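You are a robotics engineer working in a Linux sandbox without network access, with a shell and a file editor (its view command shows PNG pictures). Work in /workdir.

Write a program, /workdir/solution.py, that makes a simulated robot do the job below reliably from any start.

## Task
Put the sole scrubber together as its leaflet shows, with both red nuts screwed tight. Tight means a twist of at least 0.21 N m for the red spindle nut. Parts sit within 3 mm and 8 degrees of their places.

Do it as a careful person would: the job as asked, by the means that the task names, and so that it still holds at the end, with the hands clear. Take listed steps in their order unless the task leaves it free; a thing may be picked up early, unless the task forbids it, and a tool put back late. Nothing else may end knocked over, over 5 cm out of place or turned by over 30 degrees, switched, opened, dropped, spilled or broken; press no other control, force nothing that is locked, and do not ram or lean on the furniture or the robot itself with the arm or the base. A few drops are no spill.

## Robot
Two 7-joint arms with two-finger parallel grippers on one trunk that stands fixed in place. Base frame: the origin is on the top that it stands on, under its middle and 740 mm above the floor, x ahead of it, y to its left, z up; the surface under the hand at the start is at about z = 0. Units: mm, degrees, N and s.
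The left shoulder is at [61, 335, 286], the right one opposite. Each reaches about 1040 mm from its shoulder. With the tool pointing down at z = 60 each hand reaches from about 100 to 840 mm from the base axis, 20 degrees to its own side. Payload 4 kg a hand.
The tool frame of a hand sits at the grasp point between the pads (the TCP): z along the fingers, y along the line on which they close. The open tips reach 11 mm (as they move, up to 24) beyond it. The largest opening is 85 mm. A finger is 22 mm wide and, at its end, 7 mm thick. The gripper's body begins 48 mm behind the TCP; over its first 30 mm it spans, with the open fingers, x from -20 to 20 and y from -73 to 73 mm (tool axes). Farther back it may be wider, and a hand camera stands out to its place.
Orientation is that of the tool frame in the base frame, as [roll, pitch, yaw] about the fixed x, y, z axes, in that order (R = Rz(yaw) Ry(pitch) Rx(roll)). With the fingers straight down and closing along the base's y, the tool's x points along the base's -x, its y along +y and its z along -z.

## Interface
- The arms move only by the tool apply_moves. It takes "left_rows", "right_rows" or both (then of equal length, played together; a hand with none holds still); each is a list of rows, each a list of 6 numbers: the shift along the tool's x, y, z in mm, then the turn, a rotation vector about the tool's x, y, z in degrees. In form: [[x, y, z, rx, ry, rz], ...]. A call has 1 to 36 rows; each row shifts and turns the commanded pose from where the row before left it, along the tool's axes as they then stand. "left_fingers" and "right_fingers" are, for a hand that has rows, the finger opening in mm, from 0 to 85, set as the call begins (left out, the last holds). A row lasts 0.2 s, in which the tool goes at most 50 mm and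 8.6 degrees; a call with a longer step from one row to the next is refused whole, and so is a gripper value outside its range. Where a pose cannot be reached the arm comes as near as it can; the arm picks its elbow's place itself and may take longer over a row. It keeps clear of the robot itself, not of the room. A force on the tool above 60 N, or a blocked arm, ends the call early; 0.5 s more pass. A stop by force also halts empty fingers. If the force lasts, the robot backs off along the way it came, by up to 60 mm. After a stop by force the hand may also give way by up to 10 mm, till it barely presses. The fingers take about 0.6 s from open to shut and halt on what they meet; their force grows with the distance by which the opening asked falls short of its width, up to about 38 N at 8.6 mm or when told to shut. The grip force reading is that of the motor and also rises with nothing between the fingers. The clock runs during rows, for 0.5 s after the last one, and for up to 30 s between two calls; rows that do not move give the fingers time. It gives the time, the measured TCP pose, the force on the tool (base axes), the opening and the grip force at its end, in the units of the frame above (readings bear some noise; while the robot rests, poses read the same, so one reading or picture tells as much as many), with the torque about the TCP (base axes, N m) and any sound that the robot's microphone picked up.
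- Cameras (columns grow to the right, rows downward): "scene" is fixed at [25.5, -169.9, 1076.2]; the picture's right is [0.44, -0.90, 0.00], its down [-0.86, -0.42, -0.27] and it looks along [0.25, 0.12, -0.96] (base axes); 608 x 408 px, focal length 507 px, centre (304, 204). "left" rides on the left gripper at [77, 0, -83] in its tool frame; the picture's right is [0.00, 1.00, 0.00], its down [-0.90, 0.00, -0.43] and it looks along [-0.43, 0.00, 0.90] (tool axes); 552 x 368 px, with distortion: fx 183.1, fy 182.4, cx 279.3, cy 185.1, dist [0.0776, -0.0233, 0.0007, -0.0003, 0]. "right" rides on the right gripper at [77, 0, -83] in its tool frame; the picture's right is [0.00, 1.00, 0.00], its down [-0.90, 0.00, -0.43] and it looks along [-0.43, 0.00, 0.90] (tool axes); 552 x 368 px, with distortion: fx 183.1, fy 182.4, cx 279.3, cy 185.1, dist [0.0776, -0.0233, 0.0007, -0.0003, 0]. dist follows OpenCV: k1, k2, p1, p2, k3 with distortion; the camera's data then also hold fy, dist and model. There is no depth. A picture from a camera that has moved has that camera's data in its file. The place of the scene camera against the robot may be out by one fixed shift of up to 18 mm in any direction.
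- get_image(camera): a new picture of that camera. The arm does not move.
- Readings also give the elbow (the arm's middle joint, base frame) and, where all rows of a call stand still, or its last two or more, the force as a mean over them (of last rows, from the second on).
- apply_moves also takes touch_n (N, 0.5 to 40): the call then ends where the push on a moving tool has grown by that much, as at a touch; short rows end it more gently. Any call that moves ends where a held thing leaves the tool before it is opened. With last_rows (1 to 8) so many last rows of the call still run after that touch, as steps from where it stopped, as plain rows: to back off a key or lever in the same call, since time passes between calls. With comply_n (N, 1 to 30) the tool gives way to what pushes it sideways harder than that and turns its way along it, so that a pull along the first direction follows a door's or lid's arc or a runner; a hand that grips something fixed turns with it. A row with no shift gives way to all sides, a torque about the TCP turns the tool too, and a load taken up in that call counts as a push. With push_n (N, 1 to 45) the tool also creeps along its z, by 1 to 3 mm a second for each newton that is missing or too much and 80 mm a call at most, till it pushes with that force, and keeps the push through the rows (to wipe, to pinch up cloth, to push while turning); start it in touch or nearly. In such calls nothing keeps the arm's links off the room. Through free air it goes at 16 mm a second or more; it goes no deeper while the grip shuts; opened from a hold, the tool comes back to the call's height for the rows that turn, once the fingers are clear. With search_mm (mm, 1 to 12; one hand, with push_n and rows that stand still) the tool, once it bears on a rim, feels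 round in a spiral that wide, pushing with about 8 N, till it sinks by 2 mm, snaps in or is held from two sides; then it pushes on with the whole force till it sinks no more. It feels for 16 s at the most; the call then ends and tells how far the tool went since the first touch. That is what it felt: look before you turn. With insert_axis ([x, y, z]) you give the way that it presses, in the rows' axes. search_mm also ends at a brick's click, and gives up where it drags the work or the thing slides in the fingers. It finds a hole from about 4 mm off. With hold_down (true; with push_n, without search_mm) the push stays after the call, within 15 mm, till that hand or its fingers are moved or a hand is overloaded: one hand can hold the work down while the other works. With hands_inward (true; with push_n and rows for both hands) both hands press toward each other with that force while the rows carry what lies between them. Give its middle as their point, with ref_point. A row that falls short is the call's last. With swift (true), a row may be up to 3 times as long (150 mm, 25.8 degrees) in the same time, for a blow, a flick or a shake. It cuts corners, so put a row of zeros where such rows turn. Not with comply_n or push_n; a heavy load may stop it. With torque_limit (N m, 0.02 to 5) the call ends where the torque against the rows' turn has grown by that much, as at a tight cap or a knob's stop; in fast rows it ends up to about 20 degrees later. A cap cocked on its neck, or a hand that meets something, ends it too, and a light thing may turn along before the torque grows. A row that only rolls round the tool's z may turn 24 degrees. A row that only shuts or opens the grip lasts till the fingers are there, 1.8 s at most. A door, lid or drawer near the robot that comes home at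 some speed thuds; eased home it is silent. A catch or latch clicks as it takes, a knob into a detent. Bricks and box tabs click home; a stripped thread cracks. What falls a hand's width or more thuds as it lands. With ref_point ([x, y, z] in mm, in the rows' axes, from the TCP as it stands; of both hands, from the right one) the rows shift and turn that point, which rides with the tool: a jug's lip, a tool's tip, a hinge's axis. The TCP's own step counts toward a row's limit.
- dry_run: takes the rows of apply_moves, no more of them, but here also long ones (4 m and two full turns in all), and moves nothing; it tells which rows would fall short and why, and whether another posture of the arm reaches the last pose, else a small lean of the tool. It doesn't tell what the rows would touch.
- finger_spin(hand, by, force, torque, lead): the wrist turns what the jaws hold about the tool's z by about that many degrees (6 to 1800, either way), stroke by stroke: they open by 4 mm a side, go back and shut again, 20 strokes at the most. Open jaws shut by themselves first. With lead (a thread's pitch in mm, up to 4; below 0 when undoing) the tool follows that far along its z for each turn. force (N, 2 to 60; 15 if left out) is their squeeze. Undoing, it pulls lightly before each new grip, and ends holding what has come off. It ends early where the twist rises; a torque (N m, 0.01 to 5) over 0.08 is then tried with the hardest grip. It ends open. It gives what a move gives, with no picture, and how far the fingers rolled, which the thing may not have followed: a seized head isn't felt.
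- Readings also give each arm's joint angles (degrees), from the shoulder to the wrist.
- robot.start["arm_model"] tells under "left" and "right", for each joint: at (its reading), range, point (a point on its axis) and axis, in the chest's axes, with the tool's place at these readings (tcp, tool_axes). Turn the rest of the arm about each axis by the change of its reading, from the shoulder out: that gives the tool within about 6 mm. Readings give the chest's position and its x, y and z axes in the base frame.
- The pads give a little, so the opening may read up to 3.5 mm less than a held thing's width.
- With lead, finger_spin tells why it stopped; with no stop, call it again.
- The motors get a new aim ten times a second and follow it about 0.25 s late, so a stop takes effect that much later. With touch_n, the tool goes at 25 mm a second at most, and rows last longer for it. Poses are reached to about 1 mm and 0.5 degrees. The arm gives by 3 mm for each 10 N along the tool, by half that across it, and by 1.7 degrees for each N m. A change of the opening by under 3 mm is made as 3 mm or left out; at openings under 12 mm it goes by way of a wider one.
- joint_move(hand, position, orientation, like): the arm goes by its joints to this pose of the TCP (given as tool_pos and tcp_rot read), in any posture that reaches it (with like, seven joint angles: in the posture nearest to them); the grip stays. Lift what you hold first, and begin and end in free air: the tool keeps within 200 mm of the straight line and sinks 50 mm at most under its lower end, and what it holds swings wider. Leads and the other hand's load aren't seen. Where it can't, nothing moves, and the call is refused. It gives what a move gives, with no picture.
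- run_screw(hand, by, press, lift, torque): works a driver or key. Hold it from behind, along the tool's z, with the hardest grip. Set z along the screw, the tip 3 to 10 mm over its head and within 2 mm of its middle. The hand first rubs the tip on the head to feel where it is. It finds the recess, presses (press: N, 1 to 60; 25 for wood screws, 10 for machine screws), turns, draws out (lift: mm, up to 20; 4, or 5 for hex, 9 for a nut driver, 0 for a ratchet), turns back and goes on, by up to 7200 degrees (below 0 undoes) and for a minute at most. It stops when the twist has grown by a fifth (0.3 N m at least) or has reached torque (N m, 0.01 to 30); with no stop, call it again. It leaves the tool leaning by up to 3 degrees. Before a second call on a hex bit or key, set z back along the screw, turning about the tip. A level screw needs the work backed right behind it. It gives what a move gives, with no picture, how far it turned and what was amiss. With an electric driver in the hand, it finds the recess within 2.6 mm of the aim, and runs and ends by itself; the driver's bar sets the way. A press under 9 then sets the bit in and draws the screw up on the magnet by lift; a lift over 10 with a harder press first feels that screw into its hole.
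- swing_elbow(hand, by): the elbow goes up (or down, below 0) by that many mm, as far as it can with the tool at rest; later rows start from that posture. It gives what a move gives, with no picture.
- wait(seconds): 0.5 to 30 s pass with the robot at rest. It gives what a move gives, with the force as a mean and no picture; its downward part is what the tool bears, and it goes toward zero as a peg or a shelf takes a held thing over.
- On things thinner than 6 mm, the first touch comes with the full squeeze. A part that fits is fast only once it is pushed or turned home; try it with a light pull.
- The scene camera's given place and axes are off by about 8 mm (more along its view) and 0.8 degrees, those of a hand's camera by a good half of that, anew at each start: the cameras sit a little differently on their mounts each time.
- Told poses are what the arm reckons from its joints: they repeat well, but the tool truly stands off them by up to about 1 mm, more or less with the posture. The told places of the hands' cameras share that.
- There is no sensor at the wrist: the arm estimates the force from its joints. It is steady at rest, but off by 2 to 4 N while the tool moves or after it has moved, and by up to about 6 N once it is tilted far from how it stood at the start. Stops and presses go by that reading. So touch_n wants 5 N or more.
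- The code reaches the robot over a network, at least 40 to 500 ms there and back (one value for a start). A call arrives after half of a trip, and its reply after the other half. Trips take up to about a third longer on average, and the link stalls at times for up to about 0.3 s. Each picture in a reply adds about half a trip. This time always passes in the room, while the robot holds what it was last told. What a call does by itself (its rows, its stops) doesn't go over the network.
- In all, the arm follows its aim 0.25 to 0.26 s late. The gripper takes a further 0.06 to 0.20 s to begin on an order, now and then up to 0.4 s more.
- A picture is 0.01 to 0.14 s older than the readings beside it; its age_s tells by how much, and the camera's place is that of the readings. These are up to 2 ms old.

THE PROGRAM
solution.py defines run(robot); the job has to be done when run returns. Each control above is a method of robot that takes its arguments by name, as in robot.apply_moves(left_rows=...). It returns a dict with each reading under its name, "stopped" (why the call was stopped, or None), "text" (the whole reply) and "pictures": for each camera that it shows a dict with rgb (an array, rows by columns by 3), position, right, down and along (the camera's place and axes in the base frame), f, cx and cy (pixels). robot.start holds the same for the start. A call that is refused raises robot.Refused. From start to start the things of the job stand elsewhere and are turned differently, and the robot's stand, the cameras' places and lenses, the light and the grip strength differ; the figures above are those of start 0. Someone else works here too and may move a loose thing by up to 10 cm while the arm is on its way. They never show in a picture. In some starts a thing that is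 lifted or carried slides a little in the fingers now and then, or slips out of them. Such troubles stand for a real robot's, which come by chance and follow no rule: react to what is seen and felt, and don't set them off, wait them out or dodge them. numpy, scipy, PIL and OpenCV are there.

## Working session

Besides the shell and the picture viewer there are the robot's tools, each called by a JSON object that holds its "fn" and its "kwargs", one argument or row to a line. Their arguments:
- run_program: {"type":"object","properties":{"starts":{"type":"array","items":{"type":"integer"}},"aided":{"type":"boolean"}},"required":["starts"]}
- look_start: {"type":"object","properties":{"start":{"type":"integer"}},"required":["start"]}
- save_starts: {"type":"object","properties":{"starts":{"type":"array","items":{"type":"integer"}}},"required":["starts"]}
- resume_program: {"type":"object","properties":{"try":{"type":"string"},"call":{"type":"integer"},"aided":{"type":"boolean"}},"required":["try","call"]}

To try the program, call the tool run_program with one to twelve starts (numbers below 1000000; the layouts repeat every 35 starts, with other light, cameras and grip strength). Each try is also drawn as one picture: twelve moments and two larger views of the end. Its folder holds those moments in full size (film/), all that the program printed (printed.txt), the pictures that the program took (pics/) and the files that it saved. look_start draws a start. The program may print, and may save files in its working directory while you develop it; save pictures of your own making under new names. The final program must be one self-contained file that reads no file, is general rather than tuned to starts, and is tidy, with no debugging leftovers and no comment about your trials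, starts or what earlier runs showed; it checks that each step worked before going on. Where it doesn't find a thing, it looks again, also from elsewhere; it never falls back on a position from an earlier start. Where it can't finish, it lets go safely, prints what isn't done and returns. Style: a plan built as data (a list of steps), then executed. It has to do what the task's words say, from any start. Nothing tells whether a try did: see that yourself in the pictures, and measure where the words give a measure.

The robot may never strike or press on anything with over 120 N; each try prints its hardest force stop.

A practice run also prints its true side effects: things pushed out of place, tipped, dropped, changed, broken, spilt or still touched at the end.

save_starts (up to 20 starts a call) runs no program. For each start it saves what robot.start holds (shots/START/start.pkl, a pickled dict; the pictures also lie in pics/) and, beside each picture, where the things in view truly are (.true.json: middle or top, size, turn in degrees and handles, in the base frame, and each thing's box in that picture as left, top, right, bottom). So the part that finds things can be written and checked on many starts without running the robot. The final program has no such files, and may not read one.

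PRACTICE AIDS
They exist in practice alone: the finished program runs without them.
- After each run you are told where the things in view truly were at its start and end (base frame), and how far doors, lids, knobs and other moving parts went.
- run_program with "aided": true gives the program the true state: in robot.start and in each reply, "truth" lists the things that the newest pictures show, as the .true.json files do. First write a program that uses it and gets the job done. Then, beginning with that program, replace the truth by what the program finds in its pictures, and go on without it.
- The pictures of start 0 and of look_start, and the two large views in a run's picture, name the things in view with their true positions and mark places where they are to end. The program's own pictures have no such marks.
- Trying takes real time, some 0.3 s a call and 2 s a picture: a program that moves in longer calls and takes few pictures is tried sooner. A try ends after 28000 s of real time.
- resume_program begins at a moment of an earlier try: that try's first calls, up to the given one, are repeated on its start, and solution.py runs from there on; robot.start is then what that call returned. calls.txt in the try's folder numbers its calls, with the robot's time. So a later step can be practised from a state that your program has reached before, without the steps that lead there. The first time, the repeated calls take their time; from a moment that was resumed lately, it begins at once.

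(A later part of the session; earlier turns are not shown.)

```bash
cd /workdir; cat src/c_parts.py; grep TRIAL runs/041_start75/log.txt
```

```text
# ---------------------------------------------------------------- finding the parts

SHIFT, RISE, TILT, TURN = [0, 1], [2], [3, 4], [5]  # what a fit may change, of bench_steps
SEEN = 0.62  # how well the views have to bear out a part


def ramp(values, low, high):
    return np.clip((values - low) / (high - low), 0, 1)


def band(image, inner, outer):
    """Mean of a bench map over a ring round each cell."""
    reach = int(outer / CELL)
    radius = np.hypot(*np.mgrid[-reach:reach + 1, -reach:reach + 1]) * CELL
    kernel = ((radius >= inner) & (radius <= outer)).astype(np.float32)
    return cv2.filter2D(image, -1, kernel / kernel.sum())


def evidence(view, xs, ys, base):
    """For each kind a map of how much the view speaks for such a part standing there, and a map of what it sees."""
    colours = view.colours()
    flange, seen = view.sample(colours, level_grid(xs, ys, base + KINDS["flange"].height))
    light = tint(flange, "light")
    face = band(light, 10.5, 17) + 1e-3
    blemish = np.sqrt(np.abs(band(light * light, 10.5, 17) / face ** 2 - 1))
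    blemish += band(np.abs(tint(flange, "blue")) + np.abs(tint(flange, "green")), 0, 17)
    maps = {"flange": ramp(1 - band(light, 0, 4.5) / face - 2 * blemish, 0.1, 0.35) * ramp(face, 0.4, 0.6)}

    red = ramp(tint(flange, "red"), 0.2, 0.35)
    maps["nut"] = ramp(band(red, 5, 12) - 1.5 * band(red, 20, 28), 0.45, 0.7)

    ring = view.sample(colours, level_grid(xs, ys, base + RING.height))[0]
    light, orange = tint(ring, "light"), ramp(tint(ring, "orange"), 0.15, 0.3)
    hub = ramp(band(orange, 9.5, 13) - band(orange, 18, 25), 0.5, 0.7)
    hub *= ramp(1 - band(light, 0, 4.5) / (band(light, 9.5, 13) + 0.05), 0.2, 0.4)
    blue, bright = ramp(band(tint(ring, "blue"), 18, 25), 0.25, 0.4), ramp(band(light, 18, 25), 0.35, 0.55)
    maps["blue ring"] = hub * blue
    maps["white ring"] = hub * (1 - blue) * bright
    maps["black ring"] = hub * (1 - blue) * (1 - bright)

    yellow = ramp(tint(colours, "yellow"), 0.25, 0.38)
    smooth = cv2.blur(colours, (3, 3))
    brown = ramp(tint(smooth, "orange"), 0.12, 0.25) * (1 - yellow)
    bristles = brown * ramp(tint(smooth, "light"), 0.45, 0.3)
    for name, layers in (("guard", ((yellow, 5), (yellow, 30), (yellow, 52))), ("brush", ((brown, 8), (bristles, 26)))):
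        maps[name] = np.min([view.sample(image, level_grid(xs, ys, base + z))[0] for image, z in layers], 0)
    return maps, band(seen.astype(np.float32), 0, 14) > 0.9


def spot_parts(views, xs, ys, base=0.0):
    """All that looks like a part standing at this height in the area, best first: (name, rough pose)."""
    votes, count = dict.fromkeys(KINDS, 0), 0
    for view in views:
        maps, seen = evidence(view, xs, ys, base)
        count = count + seen
        for name, kind in KINDS.items():
            votes[name] = votes[name] + seen * (cv2.dilate(maps[name], np.ones((3, 3))) if kind.round else maps[name])
    found = []
    for name, kind in KINDS.items():
        share = (votes[name] / np.maximum(count, min(len(views), 4))).astype(np.float32)
        best, yaws = ((cv2.GaussianBlur(share, (0, 0), 1.0), np.zeros_like(share)) if kind.round else
                      match_oblong(share, CELL, kind.half[0], kind.width / 2 + 1))
        while best.max() > 0.25:
            row, column = np.unravel_index(best.argmax(), best.shape)
            found.append((best.max(), name, Pose.flat(xs[row], ys[column], base, yaws[row, column])))
            best[np.hypot(xs[:, None] - xs[row], ys - ys[column]) < 1.4 * kind.half[0]] = 0
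    return [(name, pose) for _, name, pose in sorted(found, key=lambda entry: -entry[0])]


def outline(name):
    """A part's level edges: points and outward normals, their heights on the side toward the camera and
    on the far side (None where there is no edge to go by), the tint that shows them and its outward change."""
    top, hole = KINDS[name.removeprefix("upturned ")].height, rectangle(HOLE_HALF, HOLE_HALF, 0, 2.2, 2)
    if name == "flange":
        return [(hole, top, top, "light", 1)]
    if name.endswith("nut"):
        return [(circle(3.7, 0, 12), top, top, "warm", 1), (circle(14.6, 0), *((5.0, top) if name == "nut" else (0.0, 9.0)), "red", -1)]
    if name == "guard":
        return [(rectangle(45, 9, 0, 3, 3), 0.7, 14.3, "yellow", -1), (rectangle(45, 2.5, 0, 2, 6), None, top - 1, "yellow", -1)]
    if name == "brush":
        points, normals = rectangle(42.5, 22.5, 0, 7, 4)
        sides = normals[:, 1] != 0
        return [(rectangle(45, 25, 0, 7, 3), 1.5, None, "warm", -1), ((points[sides], normals[sides]), None, top - 2, "orange", -1)]
    return [(hole, top, top, "warm", 1), (circle(HUB_R, 0), top, top, "warm", -1)]


def part_edges(view, name, pose, reach):
    """The part's edges in a view: model points, pixels found, search directions, and which are distinct."""
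    eye, pieces = pose.inverse()(view.camera.p), []
    for (points, normals), near, far, channel, sign in outline(name):
        heights = np.where(((eye - points) * normals).sum(1) > 0, np.float64(near), np.float64(far))
        keep = np.isfinite(heights)
        points, normals = (points + np.outer(heights, UP))[keep], normals[keep]
        if keep.any():
            found, across, steep = find_edges(view, view.channel(channel), pose(points), normals @ pose.R.T, reach, sign)
            pieces.append((points, found, across, steep > 0.05))
    return [np.concatenate(column) for column in zip(*pieces)]


def fit_part(views, name, pose, freedoms, reaches=(4.0, 2.0, 1.5)):
    """Fit a part's pose to its edges; the freedoms are the steps, in its own axes, that it may take.

    Returns the pose and the share of its edges that are where that pose puts them.
    """
    for reach in reaches:
        sights = [part_edges(view, name, pose, reach) for view in views]

        def misfit(amounts):
            moved = pose.nudged(amounts @ freedoms)
            return np.concatenate([np.where(distinct, ((view.project(moved(points)) - found) * across).sum(1), 9)
                                   for view, (points, found, across, distinct) in zip(views, sights)] + [0.02 * amounts])

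        fit = least_squares(misfit, np.zeros(len(freedoms)), loss="soft_l1", f_scale=0.3, max_nfev=20)
        pose = pose.nudged(fit.x @ freedoms)
    return pose, np.mean(np.abs(fit.fun[:-len(freedoms)]) < 1.0)


def fit_by_hole(views, name, pose, freedoms):
    """Like fit_part for a part with a square hole, whose turn comes from the fourfold pattern of light round it."""
    spokes = circle(1, 0, 48)[1]
    rim = np.multiply.outer([1.05, 1.17, 1.3], spokes) * HOLE_HALF + UP * KINDS[name].height

    def squared(pose):
        light = sum(view.sample(view.channel("light"), pose(rim))[0].sum(0) for view in views)
        return pose * Pose.flat(0, 0, 0, np.angle(light @ (spokes[:, 0] + 1j * spokes[:, 1]) ** 4, deg=True) / 4)

    for reaches in ((4.0, 2.0), (1.5,)):
        pose = squared(pose)
        pose, support = fit_part(views, name, pose, bench_steps(pose)[freedoms], reaches)
    return squared(pose), support


def bench_steps(pose):
    """Shifts along and turns about the bench's x, y and z, as steps in the pose's own axes."""
    return np.kron(np.eye(2), pose.R)


class Silhouettes:
    """The patches that mark a part in some views, to which its shape can be fitted however it lies.

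    They are those of its colour; of a ring only the hub counts, and of a flange the dark hole.
    """
    FAN = circle(1, 0, 24)[1][:, :2].T

    def __init__(self, views, name):
        self.views, self.name, self.kind = views, name, KINDS[name]
        self.patches = [self.find_patches(view.colours()) for view in views]

    def marking(self, colours):
        """Positive where a picture shows the part's mark."""
        if self.name == "guard":
            return tint(colours, "yellow") - 0.28
        if self.name == "nut":
            return tint(colours, "red") - 0.2
        smooth, near = cv2.GaussianBlur(colours, (0, 0), 0.7), np.ones((7, 7))
        if self.name == "flange":
            face = cv2.morphologyEx(smooth, cv2.MORPH_CLOSE, cv2.getStructuringElement(cv2.MORPH_ELLIPSE, (13, 13)))
            shade, grey = tint(smooth, "light") / tint(face, "light"), 0.3 - np.abs(tint(face, "blue")) - np.abs(tint(face, "green"))
            return np.minimum(np.minimum(0.5 + 0.5 * cv2.erode(shade, near), 0.8) - shade, grey)
        brown = np.minimum(tint(smooth, "orange") - 0.13, 0.38 - cv2.dilate(tint(smooth, "yellow"), np.ones((3, 3))))
        warm = tint(smooth, "warm")
        if self.kind is RING:
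            return np.minimum(brown - 0.05, warm - 0.45 * (cv2.dilate(warm, near) + cv2.erode(warm, near)))
        return brown

    def find_patches(self, colours):
        """Convex outlines of the marks in a picture."""
        fine = (cv2.resize(self.marking(colours), None, fx=3, fy=3) > 0).astype(np.uint8)
        patches = []
        for contour in cv2.findContours(fine, cv2.RETR_LIST, cv2.CHAIN_APPROX_SIMPLE)[0]:
            hull, size = cv2.convexHull(contour), -cv2.contourArea(contour, oriented=True)
            if size > 100 and (self.name != "flange" or 0.85 * cv2.contourArea(hull) < size < 4000):
                patches.append((hull.astype(np.float32) - 1) / 3)
        return patches

    def shape(self, view, pose):
        """Points that span the part's mark as this view sees it."""
        kind = self.kind
        if kind.period == 90:
            face = kind.face(pose, view.camera.p)
            return pose((circle(HUB_R, face, 24) if kind is RING else rectangle(HOLE_HALF, HOLE_HALF, face, 1, 9))[0])
        return pose(kind.hull - (0.0 if kind.round else 1.5) * np.sign(kind.hull - kind.middle))

    def compare(self, view, patches, pose):
        """How far the patches at this pose reach in each direction, which of these the view shows, and their overlap."""
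        points = self.shape(view, pose)
        pixels = view.project(points)
        expected, area = cv2.convexHull(pixels.astype(np.float32)), cv2.contourArea
        shown = view.shows(points)[(pixels @ self.FAN).argmax(0)]
        own = [patch for patch in patches if area(patch) < 4 * area(expected)
               and cv2.intersectConvexConvex(expected, patch)[0] > 0.4 * min(area(patch), area(expected))]
        if not own:
            return np.zeros(len(shown)), shown & False, 0.0
        found = cv2.convexHull(np.concatenate(own))
        common = cv2.intersectConvexConvex(expected, found)[0]
        return (found[:, 0] @ self.FAN).max(0), shown, common / (area(expected) + area(found) - common)

    def fit(self, pose, freedoms):
        """The pose that fits best near this one, and how well it overlaps the patches in each view."""
        for loss in ("soft_l1", "cauchy"):
            sights = [self.compare(view, patches, pose) for view, patches in zip(self.views, self.patches)]
            steps = bench_steps(pose)[freedoms]

            def misfit(amounts):
                moved = pose.nudged(amounts @ steps)
                return np.concatenate([(reach - (view.project(self.shape(view, moved)) @ self.FAN).max(0))[shown]
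                                       for view, (reach, shown, _) in zip(self.views, sights)] + [0.01 * amounts])

            pose = pose.nudged(least_squares(misfit, np.zeros(len(steps)), loss=loss, f_scale=0.7, max_nfev=20).x @ steps)
        return pose, np.array([self.compare(view, patches, pose)[2] for view, patches in zip(self.views, self.patches)])

    def wood_match(self, pose):
        """How much lighter a brush in this pose looks where its wood is than where its bristles are."""
        face = rectangle(25, 10, 0, 0, 10)[0]
        pieces = [rectangle(45, 25, 6, 8, 10), rectangle(42, 22, 24, 8, 10), (face, 0 * face - UP), (face + UP * 30, 0 * face + UP)]
        points, normals = map(np.concatenate, zip(*pieces))
        total = 0
        for view in self.views:
            facing = np.maximum((unit(pose.inverse()(view.camera.p) - points) * normals).sum(1) - 0.3, 0)
            total += (view.sample(view.channel("light"), pose(points)[None])[0][0] - 0.3) @ (facing * np.sign(12 - points[:, 2]))
        return total

    def spot(self, xs, ys, solids, known):
        """Places off the solids at which the views agree on a mark that no part in a known pose accounts for, best first."""
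        grid = np.array([level_grid(xs, ys, z) for z in np.arange(4, 165, 7)])
        votes = count = 0
        for view, patches in zip(self.views, self.patches):
            marks = np.zeros_like(view.eye.free)
            for patch in patches:
                if all(self.compare(view, [patch], pose)[2] < 0.5 for pose in known):
                    cv2.fillConvexPoly(marks, patch.round().astype(np.int32), 1)
            marked, seen = view.sample(marks, np.concatenate(grid))
            votes, count = votes + (seen & (marked > 0)), count + seen
        share = ((votes > 1) * votes / np.maximum(count, 3)).reshape(grid.shape[:3]) ** 2
        for solid in solids:
            share[share > 0] *= solid.distance(grid[share > 0]) > 2
        share, places = ndimage.gaussian_filter(share, (0.7, 1.5, 1.5)), []
        while share.max() > 0.02 and len(places) < 6:
            places.append(grid[np.unravel_index(share.argmax(), share.shape)])
            share[np.linalg.norm(grid - places[-1], axis=-1) < 20 + self.kind.half[0]] = 0
        return places

    def fit_anyhow(self, place, solids):
        """The best fit for a part near this place: with any side down on the bench, or else on or against a solid."""
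        kind, resting, others = self.kind, [], []
        for side, yaw in product((("z", 0), ("y", 45), *kind.falls), range(0, 360, 45)):
            axes = turn("z", yaw) @ turn(*side)
            mark = UP * kind.height if kind.period == 90 else kind.middle
            others.append(self.fit(Pose(place - axes @ mark, axes), SHIFT + RISE + TURN))
            if side != ("y", 45):
                resting.append(self.fit(others[-1][0].shifted(UP * -kind.bottom(others[-1][0])), SHIFT + TURN))
        others.sort(key=lambda fit: -fit[1].mean())
        tilted = [self.fit(pose, SHIFT + RISE + TILT + TURN) for pose, _ in others[:12]]

        def merit(fit, bonus):
            pose, overlaps = fit
            propped = min(solid.distance(pose(kind.edges)).min() for solid in solids) < 8
            return overlaps.mean() + bonus + 0.01 * min(kind.bottom(pose), 0) - 0.1 * (not propped and bonus < 0)

        fits = [(fit, bonus) for group, bonus in ((resting, 0.0), (others[:1], -0.03), (tilted, -0.06)) for fit in group]
        pose, overlaps = max(fits, key=lambda entry: merit(*entry))[0]
        if self.name == "brush":
            pose = max(pose, kind.upturned(pose), key=self.wood_match)
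        return kind.plainly(pose), np.sort(overlaps)[min(len(overlaps) // 2, len(overlaps) - 2)]


def measure(views, name, pose):
    """Pose of a part that lies about so, and how well the views bear it out (0 to 1)."""
    kind = KINDS[name]
    if kind.period == 90 and pose.upright:
        return fit_by_hole(views, name, pose, SHIFT)
    freedoms = SHIFT if kind.round and pose.upright else SHIFT + TURN
    pose, overlaps = Silhouettes(views, name).fit(pose, freedoms)
    if pose.upright:
        details = pose, bench_steps(pose)[freedoms], (4.0, 2.0, 1.5)[name != "brush":]
        pose, share = fit_part(views, name, *details)
        if name == "nut" and fit_part(views, "upturned nut", *details)[1] > share + 0.15:
            pose = kind.upturned(pose)
    return pose, np.median(overlaps)


def showing(views, place, most=4):
    """The nearest views that show a place."""
    views = [view for view in views if view.shows(place + circle(12, 0, 6)[0]).all()]
    return sorted(views, key=lambda view: np.linalg.norm(view.camera.p - place))[:most]


def sight(views, name, pose):
    """Measure a part near this pose in the nearest views that show it; None if they don't bear it out."""
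    kind = KINDS[name]
    views = showing(views, pose(kind.middle))
    for chosen in [views] * (len(views) > 1) + [[view] for view in views]:
        found, support = measure(chosen, name, pose)
        if support > SEEN and np.linalg.norm(found(kind.middle) - pose(kind.middle)) < 0.8 * kind.half[0]:
            return found
    return None


def on_seat(views, name, seat):
    """Whether the views show a part of this name on this seat."""
    kind = KINDS[name]
    if not views:
        return False
    if name == "nut":  # as far down its thread as this, or farther
        pose, overlaps = Silhouettes(views, name).fit(seat, RISE)
        return np.median(overlaps) > 0.5 and -14 < pose.p[2] - seat.p[2] < 4
    if not kind.round:
        pose, support = measure(views, name, seat)
        return support > 0.5 and np.abs(seat.step_to(pose)).max() < 6
    return name == disc_name(views, kind, seat)


def disc_name(views, kind, pose):
    """Which flange or ring lies in this pose, by the colours of its face; None if it looks like neither."""
    def sample(view):
        face = kind.face(pose, view.camera.p)
        return view.sample(view.colours(), pose([circle(radius, face)[0] for radius in (11.5, kind.half[0] - 4)]))[0]

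    hub, rim = np.concatenate([sample(view) for view in views], 1)
    orange, light = np.mean(tint(hub, "orange") > 0.1), np.median(tint(hub, "light"))
    tinge = np.median(np.abs(tint(rim, "blue")) + np.abs(tint(rim, "green")))
    if orange > 0.5 and np.median(tint(rim, "blue")) > 0.3:
        return "blue ring"
    if orange > 0.5 and tinge < 0.25:
        return "white ring" if np.median(tint(rim, "light")) > 0.6 * light else "black ring"
    return "flange" if orange < 0.1 and light > 0.22 + 2.2 * tinge else None


def spot_lost(views, name, xs, ys, solids, known):
    """Poses in which a part of this name may lie in the area, off the solids and besides the known poses of its like."""
    kind = KINDS[name]
    for place in Silhouettes(views, name).spot(xs[::2], ys[::2], solids, known):
        chosen = showing(views, place, 8)
        if len(chosen) > 1:
            pose, support = Silhouettes(chosen, name).fit_anyhow(place, solids)
            if (support > SEEN and min(solid.distance(pose(kind.middle)) for solid in solids) > -1
                    and (kind.period != 90 or disc_name(chosen, kind, pose) == name)):
                yield pose
TRIAL brush [-0.8  1.5  0.7] calls 15 foot 50.0 ok ([428.0, -20.0, 66.0], -89.0, 0) #77
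TRIAL brush [ 0.  -1.1  0.2] calls 7 foot 50.0 ok ([428.0, -19.0, 66.0], -90.0, 0) #93
TRIAL brush [ 1.   1.2 -0.5] calls 11 foot 49.9 ok ([428.0, -21.0, 66.0], -90.0, 0) #101
TRIAL brush [ 1.9  0.2 -0.2] calls 7 foot 50.0 ok ([427.0, -21.0, 66.0], -90.0, 0) #113
TRIAL brush [0.5 0.6 0.1] calls 11 foot 50.2 ok ([428.0, -20.0, 66.0], -90.0, 0) #121
TRIAL brush [ 1.6 -1.4  0.4] calls 7 foot 49.8 ok ([428.0, -20.0, 66.0], -90.0, 0) #133
TRIAL brush [-0.2 -0.1 -0.6] calls 7 foot 50.2 ok ([428.0, -20.0, 66.0], -90.0, 0) #141
TRIAL brush [-2.2 -1.3  0.5] calls 7 foot 49.7 ok ([428.0, -20.0, 66.0], -90.0, 0) #149
TRIAL guard [-1.6 -1.1  0.3] calls 9 foot 50.2 ok ([429.0, -156.0, 81.0], -90.0, 0) #191
TRIAL guard [ 1.5 -0.1  0. ] calls 9 foot 51.0 ok ([428.0, -156.0, 82.0], -90.0, 2) #201
TRIAL guard [-0.3  1.1  0. ] calls 11 foot 51.4 ok ([429.0, -156.0, 83.0], -90.0, 3) #211
TRIAL guard [-1.4  1.3  0. ] calls 12 foot 50.1 ok ([429.0, -156.0, 83.0], -90.0, 2) #223
TRIAL guard [-1.1  1.4  0.3] calls 30 foot 50.5 ok ([423.0, -156.0, 86.0], -90.0, 3) #236
TRIAL guard [-1.3 -1.2 -0.7] calls 7 foot 49.2 ok ([429.0, -155.0, 83.0], -90.0, 3) #267
TRIAL guard [-0.3  1.3 -0.3] calls 11 foot 49.7 ok ([430.0, -156.0, 83.0], -90.0, 3) #275
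TRIAL guard [-1.2  0.2 -0.2] calls 7 foot 49.9 ok ([429.0, -156.0, 83.0], -90.0, 2) #287
```

```bash
cd /workdir; cat dev/calls.py | head -40; python dev/calls.py 041_start75 186 270 guard
```

```text
import sys,pickle,numpy as np
np.set_printoptions(precision=1,suppress=True,linewidth=220)
d=sys.argv[1]; a=int(sys.argv[2]); b=int(sys.argv[3]); want=sys.argv[4:] 
last={}
def near(r,h):
    if h+'_tool_pos' in r: last[h]=np.array(r[h+'_tool_pos'])
    c=[t for t in r.get('truth',[]) if any(w in t['name'] for w in want)]
    c=sorted(c,key=lambda t:np.linalg.norm(t['centre']-last.get(h,np.zeros(3))))[:1]
    return [(t['centre'],t['yaw'],t['tilt']) for t in c]
f=open(f'/workdir/runs/{d}/rec.pkl','rb'); n=0
while True:
    try: name,kw,r=pickle.load(f)
    except EOFError: break
    if a<=n<=b:
        h=kw.get('hand') or kw.get('camera') or ('left' if 'left_rows' in kw else 'right')
        if isinstance(r,str): print(n,name,h,'REFUSED',np.array(kw.get('position',[])),np.array(kw.get('like',[])))
        elif name=='dry_run': print(n,'dry_run',r['text'][:150])
        elif name=='get_image':
            print(n,'image',h,near(r,h))
        else:
            rows=kw.get(h+'_rows'); ex={k:v for k,v in kw.items() if not k.endswith('_rows') and k not in('hand','position','orientation','like')}
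            print(n,f"t={r['clock']}",name[:5],h[0],len(rows) if rows else '',ex or '','p',np.array(r[h+'_tool_pos']),'r',np.array(r[h+'_tcp_rot']).round(),'w',r[h+'_width'],'g',r[h+'_grasp_force'],'F',np.array(r[h+'_force']),
                  ('q '+str(np.array(r[h+'_joint angles']).round())+(' goal '+str(np.array(kw['like']).round()) if r['stopped'] else '')) if name=='joint_move' else '',(r['stopped'] or '')[:70],near(r,h) or '')
    n+=1
186 t=403.8 apply l 1 {'left_fingers': 0.0} p [ 146.  -181.3   64.6] r [-180.    0.  -90.] w 4.0 g 17.3 F [-0.9  0.1  3.4]   [([146.0, -182.0, 31.0], 180.0, 0)]
187 t=404.9 apply l 1 {'touch_n': 20} p [ 146.6 -181.6   77.3] r [-180.   -0.  -90.] w 4.0 g 17.8 F [ 0.   1.2 -0.1]   [([146.0, -182.0, 44.0], 180.0, 0)]
188 t=406.9 apply l 2 {'touch_n': 20} p [ 163.9 -163.8  102. ] r [-180.   -0.  -90.] w 4.0 g 17.2 F [ 0.8  0.4 -0.2]   [([164.0, -164.0, 68.0], 180.0, 0)]
189 t=412.0 apply l 4 {'touch_n': 20} p [ 163.7 -163.4  215.3] r [-180.   -0.  -90.] w 4.0 g 17.4 F [ 0.7 -3.3 -1.6]   [([163.0, -164.0, 182.0], 180.0, 0)]
190 t=416.1 joint l   p [ 428.8 -154.8  244.6] r [180.   0.   0.] w 4.0 g 17.3 F [ 0.  -1.3 -1.1] q [ 53.  45.   2.  51.  -1.  84. -52.]  [([429.0, -155.0, 211.0], -90.0, 0)]
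191 dry_run every row is in reach
192 t=421.2 apply l 4 {'touch_n': 12} p [ 429.8 -156.4  135.6] r [-180.    0.    0.] w 4.0 g 17.6 F [ 0.3 -1.4  0.5]   [([430.0, -157.0, 102.0], -90.0, 0)]
193 t=424.4 apply l 13 {'touch_n': 9} p [ 430.2 -156.8  121.4] r [180.  -0.   0.] w 4.0 g 17.3 F [-3.4  1.4  7. ]   [([430.0, -157.0, 88.0], -90.0, 0)]
194 t=425.6 apply l 1 {'touch_n': 15} p [ 429.  -153.2  128.1] r [-180.   -5.    0.] w 4.0 g 17.7 F [-1.4  0.4 -0.1]   [([432.0, -154.0, 95.0], -90.0, 4)]
195 t=428.4 apply l 13 {'touch_n': 9} p [ 430.  -153.9  123.3] r [-180.   -4.    0.] w 4.0 g 17.5 F [-0.8 -1.4 -0.2]  stopped in row 11 (left hand): the force on the tool changed by as muc [([432.0, -154.0, 90.0], -90.0, 3)]
196 t=429.2 apply l 1 {'touch_n': 15} p [ 429.  -154.8  129.1] r [-180.   -4.    0.] w 4.0 g 17.6 F [-0.2 -1.3 -1.1]   [([431.0, -155.0, 96.0], -90.0, 3)]
197 t=432.4 apply l 13 {'touch_n': 9} p [ 429.1 -155.   118.4] r [-180.   -5.    1.] w 4.0 g 17.2 F [-2.2  0.6  3.3]   [([432.0, -155.0, 85.0], -89.0, 4)]
198 t=435.8 apply l 14 {'touch_n': 6} p [ 422.6 -154.3  119. ] r [-180.   -5.    1.] w 4.0 g 17.7 F [ 3.4 -0.3 -2.7]   [([425.0, -155.0, 86.0], -90.0, 4)]
199 t=437.8 apply l 7 {'touch_n': 12} p [ 428.3 -154.6  115.9] r [-180.    0.    0.] w 4.0 g 17.2 F [-1.8 -0.6  0.1]   [([428.0, -155.0, 83.0], -90.0, 1)]
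200 t=439.4 apply l 5 {'touch_n': 11} p [ 428.6 -155.3  114.6] r [-180.   -0.    0.] w 4.0 g 17.7 F [-2.7  0.6  5. ]   [([429.0, -156.0, 81.0], -90.0, 0)]
201 t=441.9 apply l 9 {'touch_n': 15} p [ 428.1 -154.4  137.2] r [180.   0.   0.] w 4.0 g 18.2 F [-1.1  0.2 -0.4]   [([428.0, -155.0, 104.0], -90.0, 1)]
202 t=442.7 apply l 1 {'touch_n': 12} p [ 426.8 -158.2  136.6] r [-180.    0.    0.] w 4.0 g 17.6 F [-1.3  1.5  0.3]   [([426.0, -159.0, 103.0], -90.0, 1)]
203 t=445.9 apply l 13 {'touch_n': 9} p [ 426.8 -158.4  121.4] r [180.  -0.   0.] w 4.0 g 17.7 F [-1.9  2.   7.6]   [([427.0, -159.0, 88.0], -90.0, 0)]
204 t=446.8 apply l 1 {'touch_n': 15} p [ 426.6 -153.8  124.4] r [-179.   -4.   -0.] w 4.0 g 17.4 F [-1.2  0.3  1.4]   [([429.0, -154.0, 91.0], -90.0, 3)]
205 t=449.5 apply l 13 {'touch_n': 9} p [ 426.6 -154.6  121.5] r [-179.   -4.   -0.] w 4.0 g 17.2 F [-0.7  0.3  0.6]  stopped in row 10 (left hand): the force on the tool changed by as muc [([428.0, -155.0, 89.0], -91.0, 1)]
206 t=450.4 apply l 1 {'touch_n': 15} p [ 425.7 -155.1  128.6] r [-179.   -4.   -0.] w 4.0 g 17.5 F [-0.8 -1.   1.4]   [([427.0, -155.0, 96.0], -91.0, 1)]
207 t=453.6 apply l 13 {'touch_n': 9} p [ 426.1 -154.7  115.7] r [-179.   -4.   -0.] w 4.0 g 17.3 F [-1.6 -2.2  1.6]   [([427.0, -155.0, 83.0], -90.0, 1)]
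208 t=456.6 apply l 14 {'touch_n': 6} p [ 424.  -154.2  117.9] r [-180.   -4.    0.] w 4.0 g 17.7 F [-0.4 -0.8  1.3]  stopped in row 12 (left hand): the force on the tool changed by as muc [([426.0, -155.0, 85.0], -90.0, 2)]
209 t=458.6 apply l 7 {'touch_n': 12} p [ 429.1 -154.9  115.7] r [-180.    0.    0.] w 4.0 g 17.5 F [-1.1 -1.5  0.9]   [([428.0, -155.0, 83.0], -90.0, 2)]
210 t=460.2 apply l 5 {'touch_n': 11} p [ 428.8 -155.3  115.4] r [-179.    0.    0.] w 4.0 g 17.2 F [-3.2  0.2  7. ]   [([428.0, -156.0, 82.0], -90.0, 2)]
211 t=462.6 apply l 9 {'touch_n': 15} p [ 428.8 -154.9  136.2] r [-179.    0.    0.] w 4.0 g 17.9 F [ 0.2 -0.5  0.4]   [([428.0, -155.0, 103.0], -90.0, 2)]
212 t=463.5 apply l 1 {'touch_n': 12} p [ 428.3 -157.7  130.6] r [-180.    0.    0.] w 4.0 g 17.8 F [ 1.6 -1.2  1.7]   [([428.0, -158.0, 98.0], -90.0, 2)]
213 t=466.6 apply l 13 {'touch_n': 9} p [ 428.6 -159.   121. ] r [-180.    0.    0.] w 4.0 g 16.9 F [ 0.5 -0.2  0.1]  stopped in row 12 (left hand): the force on the tool changed by as muc [([428.0, -159.0, 88.0], -90.0, 0)]
214 t=467.5 apply l 1 {'touch_n': 15} p [ 428.3 -155.8  129.4] r [180.  -4.   0.] w 4.0 g 17.3 F [-2.3 -0.4  0.9]   [([431.0, -156.0, 97.0], -90.0, 4)]
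215 t=471.1 apply l 14 {'touch_n': 9} p [ 428.4 -155.   121.6] r [-180.   -4.    0.] w 4.0 g 16.9 F [-0.3 -0.5  1.2]  stopped in row 14 (left hand): the force on the tool changed by as muc [([430.0, -155.0, 89.0], -90.0, 2)]
216 t=472.0 apply l 1 {'touch_n': 15} p [ 427.8 -156.6  129.7] r [-180.   -4.    0.] w 4.0 g 17.6 F [-0.3 -1.5  0.3]   [([430.0, -157.0, 97.0], -90.0, 2)]
217 t=475.4 apply l 14 {'touch_n': 9} p [ 429.  -156.4  120.6] r [180.  -4.   0.] w 4.0 g 17.4 F [ 0.7 -0.5  8.4]   [([430.0, -157.0, 88.0], -90.0, 1)]
218 t=476.4 apply l 1 {'touch_n': 15} p [ 426.5 -155.1  124.3] r [-180.   -5.    0.] w 4.0 g 17.5 F [-1.1 -0.4  0.4]   [([428.0, -155.0, 92.0], -90.0, 1)]
219 t=479.4 apply l 14 {'touch_n': 9} p [ 426.7 -155.4  118.7] r [-180.   -5.    0.] w 4.0 g 17.3 F [-0.9  0.1  3.2]  stopped in row 12 (left hand): the force on the tool changed by as muc [([429.0, -156.0, 87.0], -90.0, 2)]
220 t=482.3 apply l 13 {'touch_n': 6} p [ 424.4 -154.1  118.8] r [-180.   -5.    0.] w 4.0 g 17.9 F [1.3 0.2 2. ]  stopped in row 11 (left hand): the force on the tool changed by as muc [([426.0, -155.0, 87.0], -90.0, 2)]
221 t=484.3 apply l 7 {'touch_n': 12} p [ 429.9 -155.6  115.8] r [-180.   -0.    0.] w 4.0 g 17.5 F [-0.7  1.3  2.8]   [([429.0, -156.0, 83.0], -90.0, 3)]
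222 t=485.9 apply l 5 {'touch_n': 11} p [ 429.8 -155.6  115.4] r [-180.   -0.    0.] w 4.0 g 17.1 F [-3.2  2.6  9.2]   [([429.0, -156.0, 83.0], -90.0, 3)]
223 t=488.3 apply l 9 {'touch_n': 15} p [ 429.4 -155.3  135.2] r [-180.   -0.    0.] w 4.0 g 17.0 F [ 0.1 -0.1  0.2]   [([429.0, -155.0, 103.0], -90.0, 3)]
224 t=489.1 apply l 1 {'touch_n': 12} p [ 430.2 -158.6  134.5] r [-180.   -0.    0.] w 4.0 g 17.7 F [-0.4  0.6  1.8]   [([429.0, -159.0, 102.0], -90.0, 3)]
225 t=492.3 apply l 13 {'touch_n': 9} p [ 429.8 -159.7  121.5] r [-180.   -1.    0.] w 4.0 g 17.8 F [-3.7  0.4  9.1]   [([430.0, -160.0, 89.0], -90.0, 2)]
226 t=493.2 apply l 1 {'touch_n': 15} p [ 429.7 -155.6  122.8] r [-180.   -4.    0.] w 4.0 g 17.5 F [-0.9 -1.5  1.3]   [([432.0, -156.0, 91.0], -90.0, 2)]
227 t=494.1 apply l 1 {'touch_n': 15} p [ 428.9 -155.9  128.3] r [-180.   -5.    0.] w 4.0 g 17.1 F [-0.4 -1.8  0.8]   [([431.0, -157.0, 96.0], -90.0, 2)]
228 t=497.2 apply l 13 {'touch_n': 9} p [ 429.9 -155.8  120.4] r [180.  -4.   0.] w 4.0 g 17.8 F [ 0.4 -1.1  7.9]   [([432.0, -157.0, 89.0], -90.0, 1)]
229 t=498.4 apply l 1 {'touch_n': 15} p [ 429.  -156.5  128.5] r [180.  -4.   0.] w 4.0 g 17.3 F [-0.5 -1.3 -0.2]   [([431.0, -157.0, 97.0], -90.0, 1)]
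230 t=501.6 apply l 13 {'touch_n': 9} p [ 429.7 -156.6  119.9] r [-180.   -4.    0.] w 4.0 g 17.2 F [-0.5  0.7  7.4]   [([431.0, -157.0, 88.0], -90.0, 0)]
231 t=502.7 apply l 1 {'touch_n': 15} p [ 428.6 -155.4  129. ] r [180.  -4.   0.] w 4.0 g 17.6 F [-0.2 -1.  -1. ]   [([430.0, -156.0, 97.0], -90.0, 0)]
232 t=505.9 apply l 13 {'touch_n': 9} p [ 428.  -155.3  119.2] r [-180.   -5.    0.] w 4.0 g 17.2 F [-1.8  2.4  5.2]   [([430.0, -156.0, 87.0], -90.0, 1)]
233 t=509.6 apply l 14 {'touch_n': 6} p [ 423.6 -154.4  117.8] r [-180.   -5.    0.] w 4.0 g 17.9 F [ 1.1 -0.1  0.8]  stopped in row 14 (left hand): the force on the tool changed by as muc [([426.0, -155.0, 86.0], -90.0, 2)]
234 t=511.6 apply l 7 {'touch_n': 12} p [ 429.2 -154.7  115.4] r [-180.    0.    0.] w 4.0 g 17.1 F [ 0.3 -2.7  0.4]   [([429.0, -155.0, 84.0], -90.0, 3)]
235 t=513.3 apply l 5 {'touch_n': 11} p [ 429.  -155.6  114.6] r [-180.   -0.    0.] w 4.0 g 17.3 F [-1.7 -0.7  6.6]   [([429.0, -156.0, 83.0], -90.0, 2)]
236 t=515.7 apply l 9 {'touch_n': 15} p [ 429.6 -155.   135.8] r [-180.   -0.    0.] w 4.0 g 17.1 F [-1.  -1.3 -1.5]   [([429.0, -155.0, 104.0], -90.0, 3)]
237 t=516.5 apply l 1 {'touch_n': 12} p [ 429.6 -158.5  135.5] r [-180.   -0.    1.] w 4.0 g 17.5 F [-1.1 -0.3 -1.1]   [([429.0, -159.0, 104.0], -89.0, 3)]
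238 t=519.7 apply l 13 {'touch_n': 9} p [ 429.8 -159.8  121.3] r [180.  -1.   1.] w 4.0 g 17.2 F [-3.3  1.3  7. ]   [([430.0, -160.0, 89.0], -89.0, 2)]
239 t=520.8 apply l 1 {'touch_n': 15} p [ 429.3 -156.3  128.1] r [180.  -4.   1.] w 4.0 g 17.2 F [-0.6  0.1  0. ]   [([431.0, -157.0, 96.0], -90.0, 2)]
240 t=524.0 apply l 13 {'touch_n': 9} p [ 430.  -155.9  119.6] r [180.  -4.   0.] w 4.0 g 17.1 F [-0.4  1.3  7.5]   [([432.0, -157.0, 88.0], -90.0, 0)]
241 t=527.5 apply l 14 {'touch_n': 6} p [ 424.6 -156.3  120.3] r [180.  -5.   1.] w 4.0 g 17.8 F [0.9 0.7 1.3]  stopped in row 14 (left hand): the force on the tool changed by as muc [([427.0, -157.0, 89.0], -90.0, 1)]
242 t=529.5 apply l 7 {'touch_n': 12} p [ 430.9 -156.7  122.1] r [180.  -1.   1.] w 4.0 g 17.1 F [-3.9  2.9  5.1]   [([431.0, -157.0, 91.0], -89.0, 3)]
243 t=532.1 apply l 12 {'touch_n': 11} p [ 428.9 -157.5  118.9] r [180.  -0.   0.] w 4.0 g 17.7 F [-0.1  1.8  1. ]  stopped in row 10 (left hand): the force on the tool changed by as muc [([429.0, -158.0, 88.0], -90.0, 0)]
244 t=533.1 apply l 1 {'touch_n': 15} p [ 427.3 -157.8  129.3] r [-180.   -4.    0.] w 4.0 g 17.3 F [ 1.2  0.9 -0.9]   [([429.0, -158.0, 99.0], -90.0, 4)]
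245 t=536.3 apply l 13 {'touch_n': 9} p [ 427.5 -158.1  121. ] r [180.  -4.   0.] w 4.0 g 17.9 F [1.9 0.4 6.6]   [([430.0, -158.0, 90.0], -90.0, 3)]
246 t=537.2 apply l 1 {'touch_n': 15} p [ 427.8 -155.   123.1] r [-180.   -4.    0.] w 4.0 g 17.4 F [ 1.8 -1.1 -0.7]   [([430.0, -155.0, 92.0], -90.0, 3)]
247 t=538.0 apply l 1 {'touch_n': 15} p [ 429.  -155.7  128.7] r [-180.   -4.    0.] w 4.0 g 17.0 F [ 1.4  0.1 -0.8]   [([431.0, -156.0, 98.0], -90.0, 3)]
248 t=541.3 apply l 13 {'touch_n': 9} p [ 430.6 -156.   120. ] r [-180.   -4.    0.] w 4.0 g 17.4 F [0.6 1.4 7.1]   [([432.0, -156.0, 89.0], -90.0, 2)]
249 t=542.4 apply l 1 {'touch_n': 15} p [ 429.4 -158.2  128.3] r [-180.   -4.    0.] w 4.0 g 17.5 F [ 0.6  1.1 -1. ]   [([431.0, -158.0, 98.0], -90.0, 2)]
250 t=545.6 apply l 13 {'touch_n': 9} p [ 429.8 -158.1  119.3] r [-180.   -4.    0.] w 4.0 g 17.4 F [1.3 1.2 6.2]   [([431.0, -158.0, 89.0], -90.0, 1)]
251 t=549.0 apply l 14 {'touch_n': 6} p [ 420.5 -158.   119.6] r [-180.   -4.    0.] w 4.0 g 17.4 F [2.3 1.  0.3]   [([422.0, -158.0, 89.0], -90.0, 1)]
252 t=551.0 apply l 7 {'touch_n': 12} p [ 425.8 -158.8  120.3] r [180.  -1.   0.] w 4.0 g 17.2 F [-0.6  0.4  5.4]   [([425.0, -159.0, 90.0], -90.0, 2)]
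253 t=553.9 apply l 11 {'touch_n': 11} p [ 426.  -159.2  118.2] r [-180.    0.    1.] w 4.0 g 17.3 F [-0.4 -0.4  1.7]  stopped in row 11 (left hand): the force on the tool changed by as muc [([426.0, -160.0, 88.0], -90.0, 0)]
254 t=555.0 apply l 1 {'touch_n': 15} p [ 428.9 -154.2  128.9] r [-179.   -4.    1.] w 4.0 g 17.6 F [-1.3 -0.6 -1. ]   [([431.0, -154.0, 99.0], -90.0, 4)]
255 t=558.2 apply l 13 {'touch_n': 9} p [ 429.3 -154.8  115.6] r [-179.   -4.    0.] w 4.0 g 17.0 F [-1.1 -3.3  2.3]   [([431.0, -155.0, 86.0], -90.0, 3)]
256 t=561.6 apply l 14 {'touch_n': 6} p [ 423.2 -154.2  118.8] r [-179.   -4.    1.] w 4.0 g 17.0 F [ 3.3 -3.1 -0.3]   [([425.0, -154.0, 89.0], -89.0, 4)]
257 t=563.6 apply l 7 {'touch_n': 12} p [ 428.1 -154.5  118.2] r [-179.    1.    1.] w 4.0 g 17.2 F [-1.6  0.2  4.7]   [([428.0, -154.0, 88.0], -90.0, 1)]
258 t=565.2 apply l 5 {'touch_n': 11} p [ 427.7 -155.4  117.2] r [-179.    0.    1.] w 4.0 g 16.7 F [-3.3  1.4 10.7]   [([427.0, -155.0, 88.0], -89.0, 2)]
259 t=566.3 apply l 1 {'touch_n': 15} p [ 429.4 -155.1  121.4] r [-180.   -4.    0.] w 4.0 g 17.4 F [ 1.6 -0.2 -1. ]   [([432.0, -156.0, 92.0], -90.0, 5)]
260 t=567.2 apply l 1 {'touch_n': 15} p [ 428.7 -156.8  129.5] r [-180.   -4.    0.] w 4.0 g 17.3 F [ 1.4  1.4 -1.1]   [([431.0, -157.0, 100.0], -90.0, 5)]
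261 t=570.4 apply l 13 {'touch_n': 9} p [ 429.9 -156.8  120.9] r [-180.   -4.    0.] w 4.0 g 17.7 F [2.3 1.4 6.7]   [([432.0, -157.0, 91.0], -90.0, 4)]
262 t=571.3 apply l 1 {'touch_n': 15} p [ 428.1 -155.7  123.9] r [-180.   -5.    1.] w 4.0 g 17.7 F [ 2.2 -0.7 -1. ]   [([431.0, -156.0, 94.0], -90.0, 5)]
263 t=574.4 apply l 13 {'touch_n': 9} p [ 429.  -156.   118.5] r [-180.   -5.    0.] w 4.0 g 17.5 F [ 1.7 -0.2 -1. ]  stopped in row 13 (left hand): the force on the tool changed by as muc [([431.0, -156.0, 89.0], -90.0, 2)]
264 t=577.6 apply l 13 {'touch_n': 6} p [ 418.8 -155.6  119.8] r [-180.   -5.    0.] w 4.0 g 17.6 F [ 0.4 -0.7  0.2]   [([421.0, -156.0, 90.0], -90.0, 2)]
265 t=579.6 apply l 7 {'touch_n': 12} p [ 422.8 -155.4  116.5] r [-180.   -0.    0.] w 4.0 g 17.4 F [ 0.9 -0.6 -0.1]   [([422.0, -156.0, 87.0], -90.0, 3)]
266 t=581.2 apply l 5 {'touch_n': 11} p [ 423.5 -155.4  114.8] r [-180.   -0.    0.] w 4.0 g 17.2 F [1.3 0.6 6.3]   [([423.0, -156.0, 86.0], -90.0, 3)]
267 t=583.6 apply l 9 {'touch_n': 15} p [ 423.3 -156.1  136.3] r [-180.   -0.    0.] w 4.0 g 17.3 F [ 1.1 -1.4 -0.5]   [([423.0, -156.0, 107.0], -90.0, 3)]
268 t=584.4 apply l 1 {'touch_n': 12} p [ 427.7 -156.3  135.9] r [-180.   -0.   -0.] w 4.0 g 17.3 F [ 0.  -0.2  0.4]   [([427.0, -157.0, 107.0], -91.0, 3)]
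269 t=587.6 apply l 13 {'touch_n': 9} p [ 427.7 -156.8  119.3] r [-180.   -1.   -0.] w 4.0 g 17.4 F [-0.1  0.9  4.7]   [([427.0, -157.0, 90.0], -91.0, 3)]
270 t=588.7 apply l 1 {'touch_n': 15} p [ 427.5 -153.   127.9] r [-180.   -5.   -0.] w 4.0 g 16.8 F [ 1.2 -0.8  2.3]   [([429.0, -153.0, 99.0], -91.0, 1)]
```

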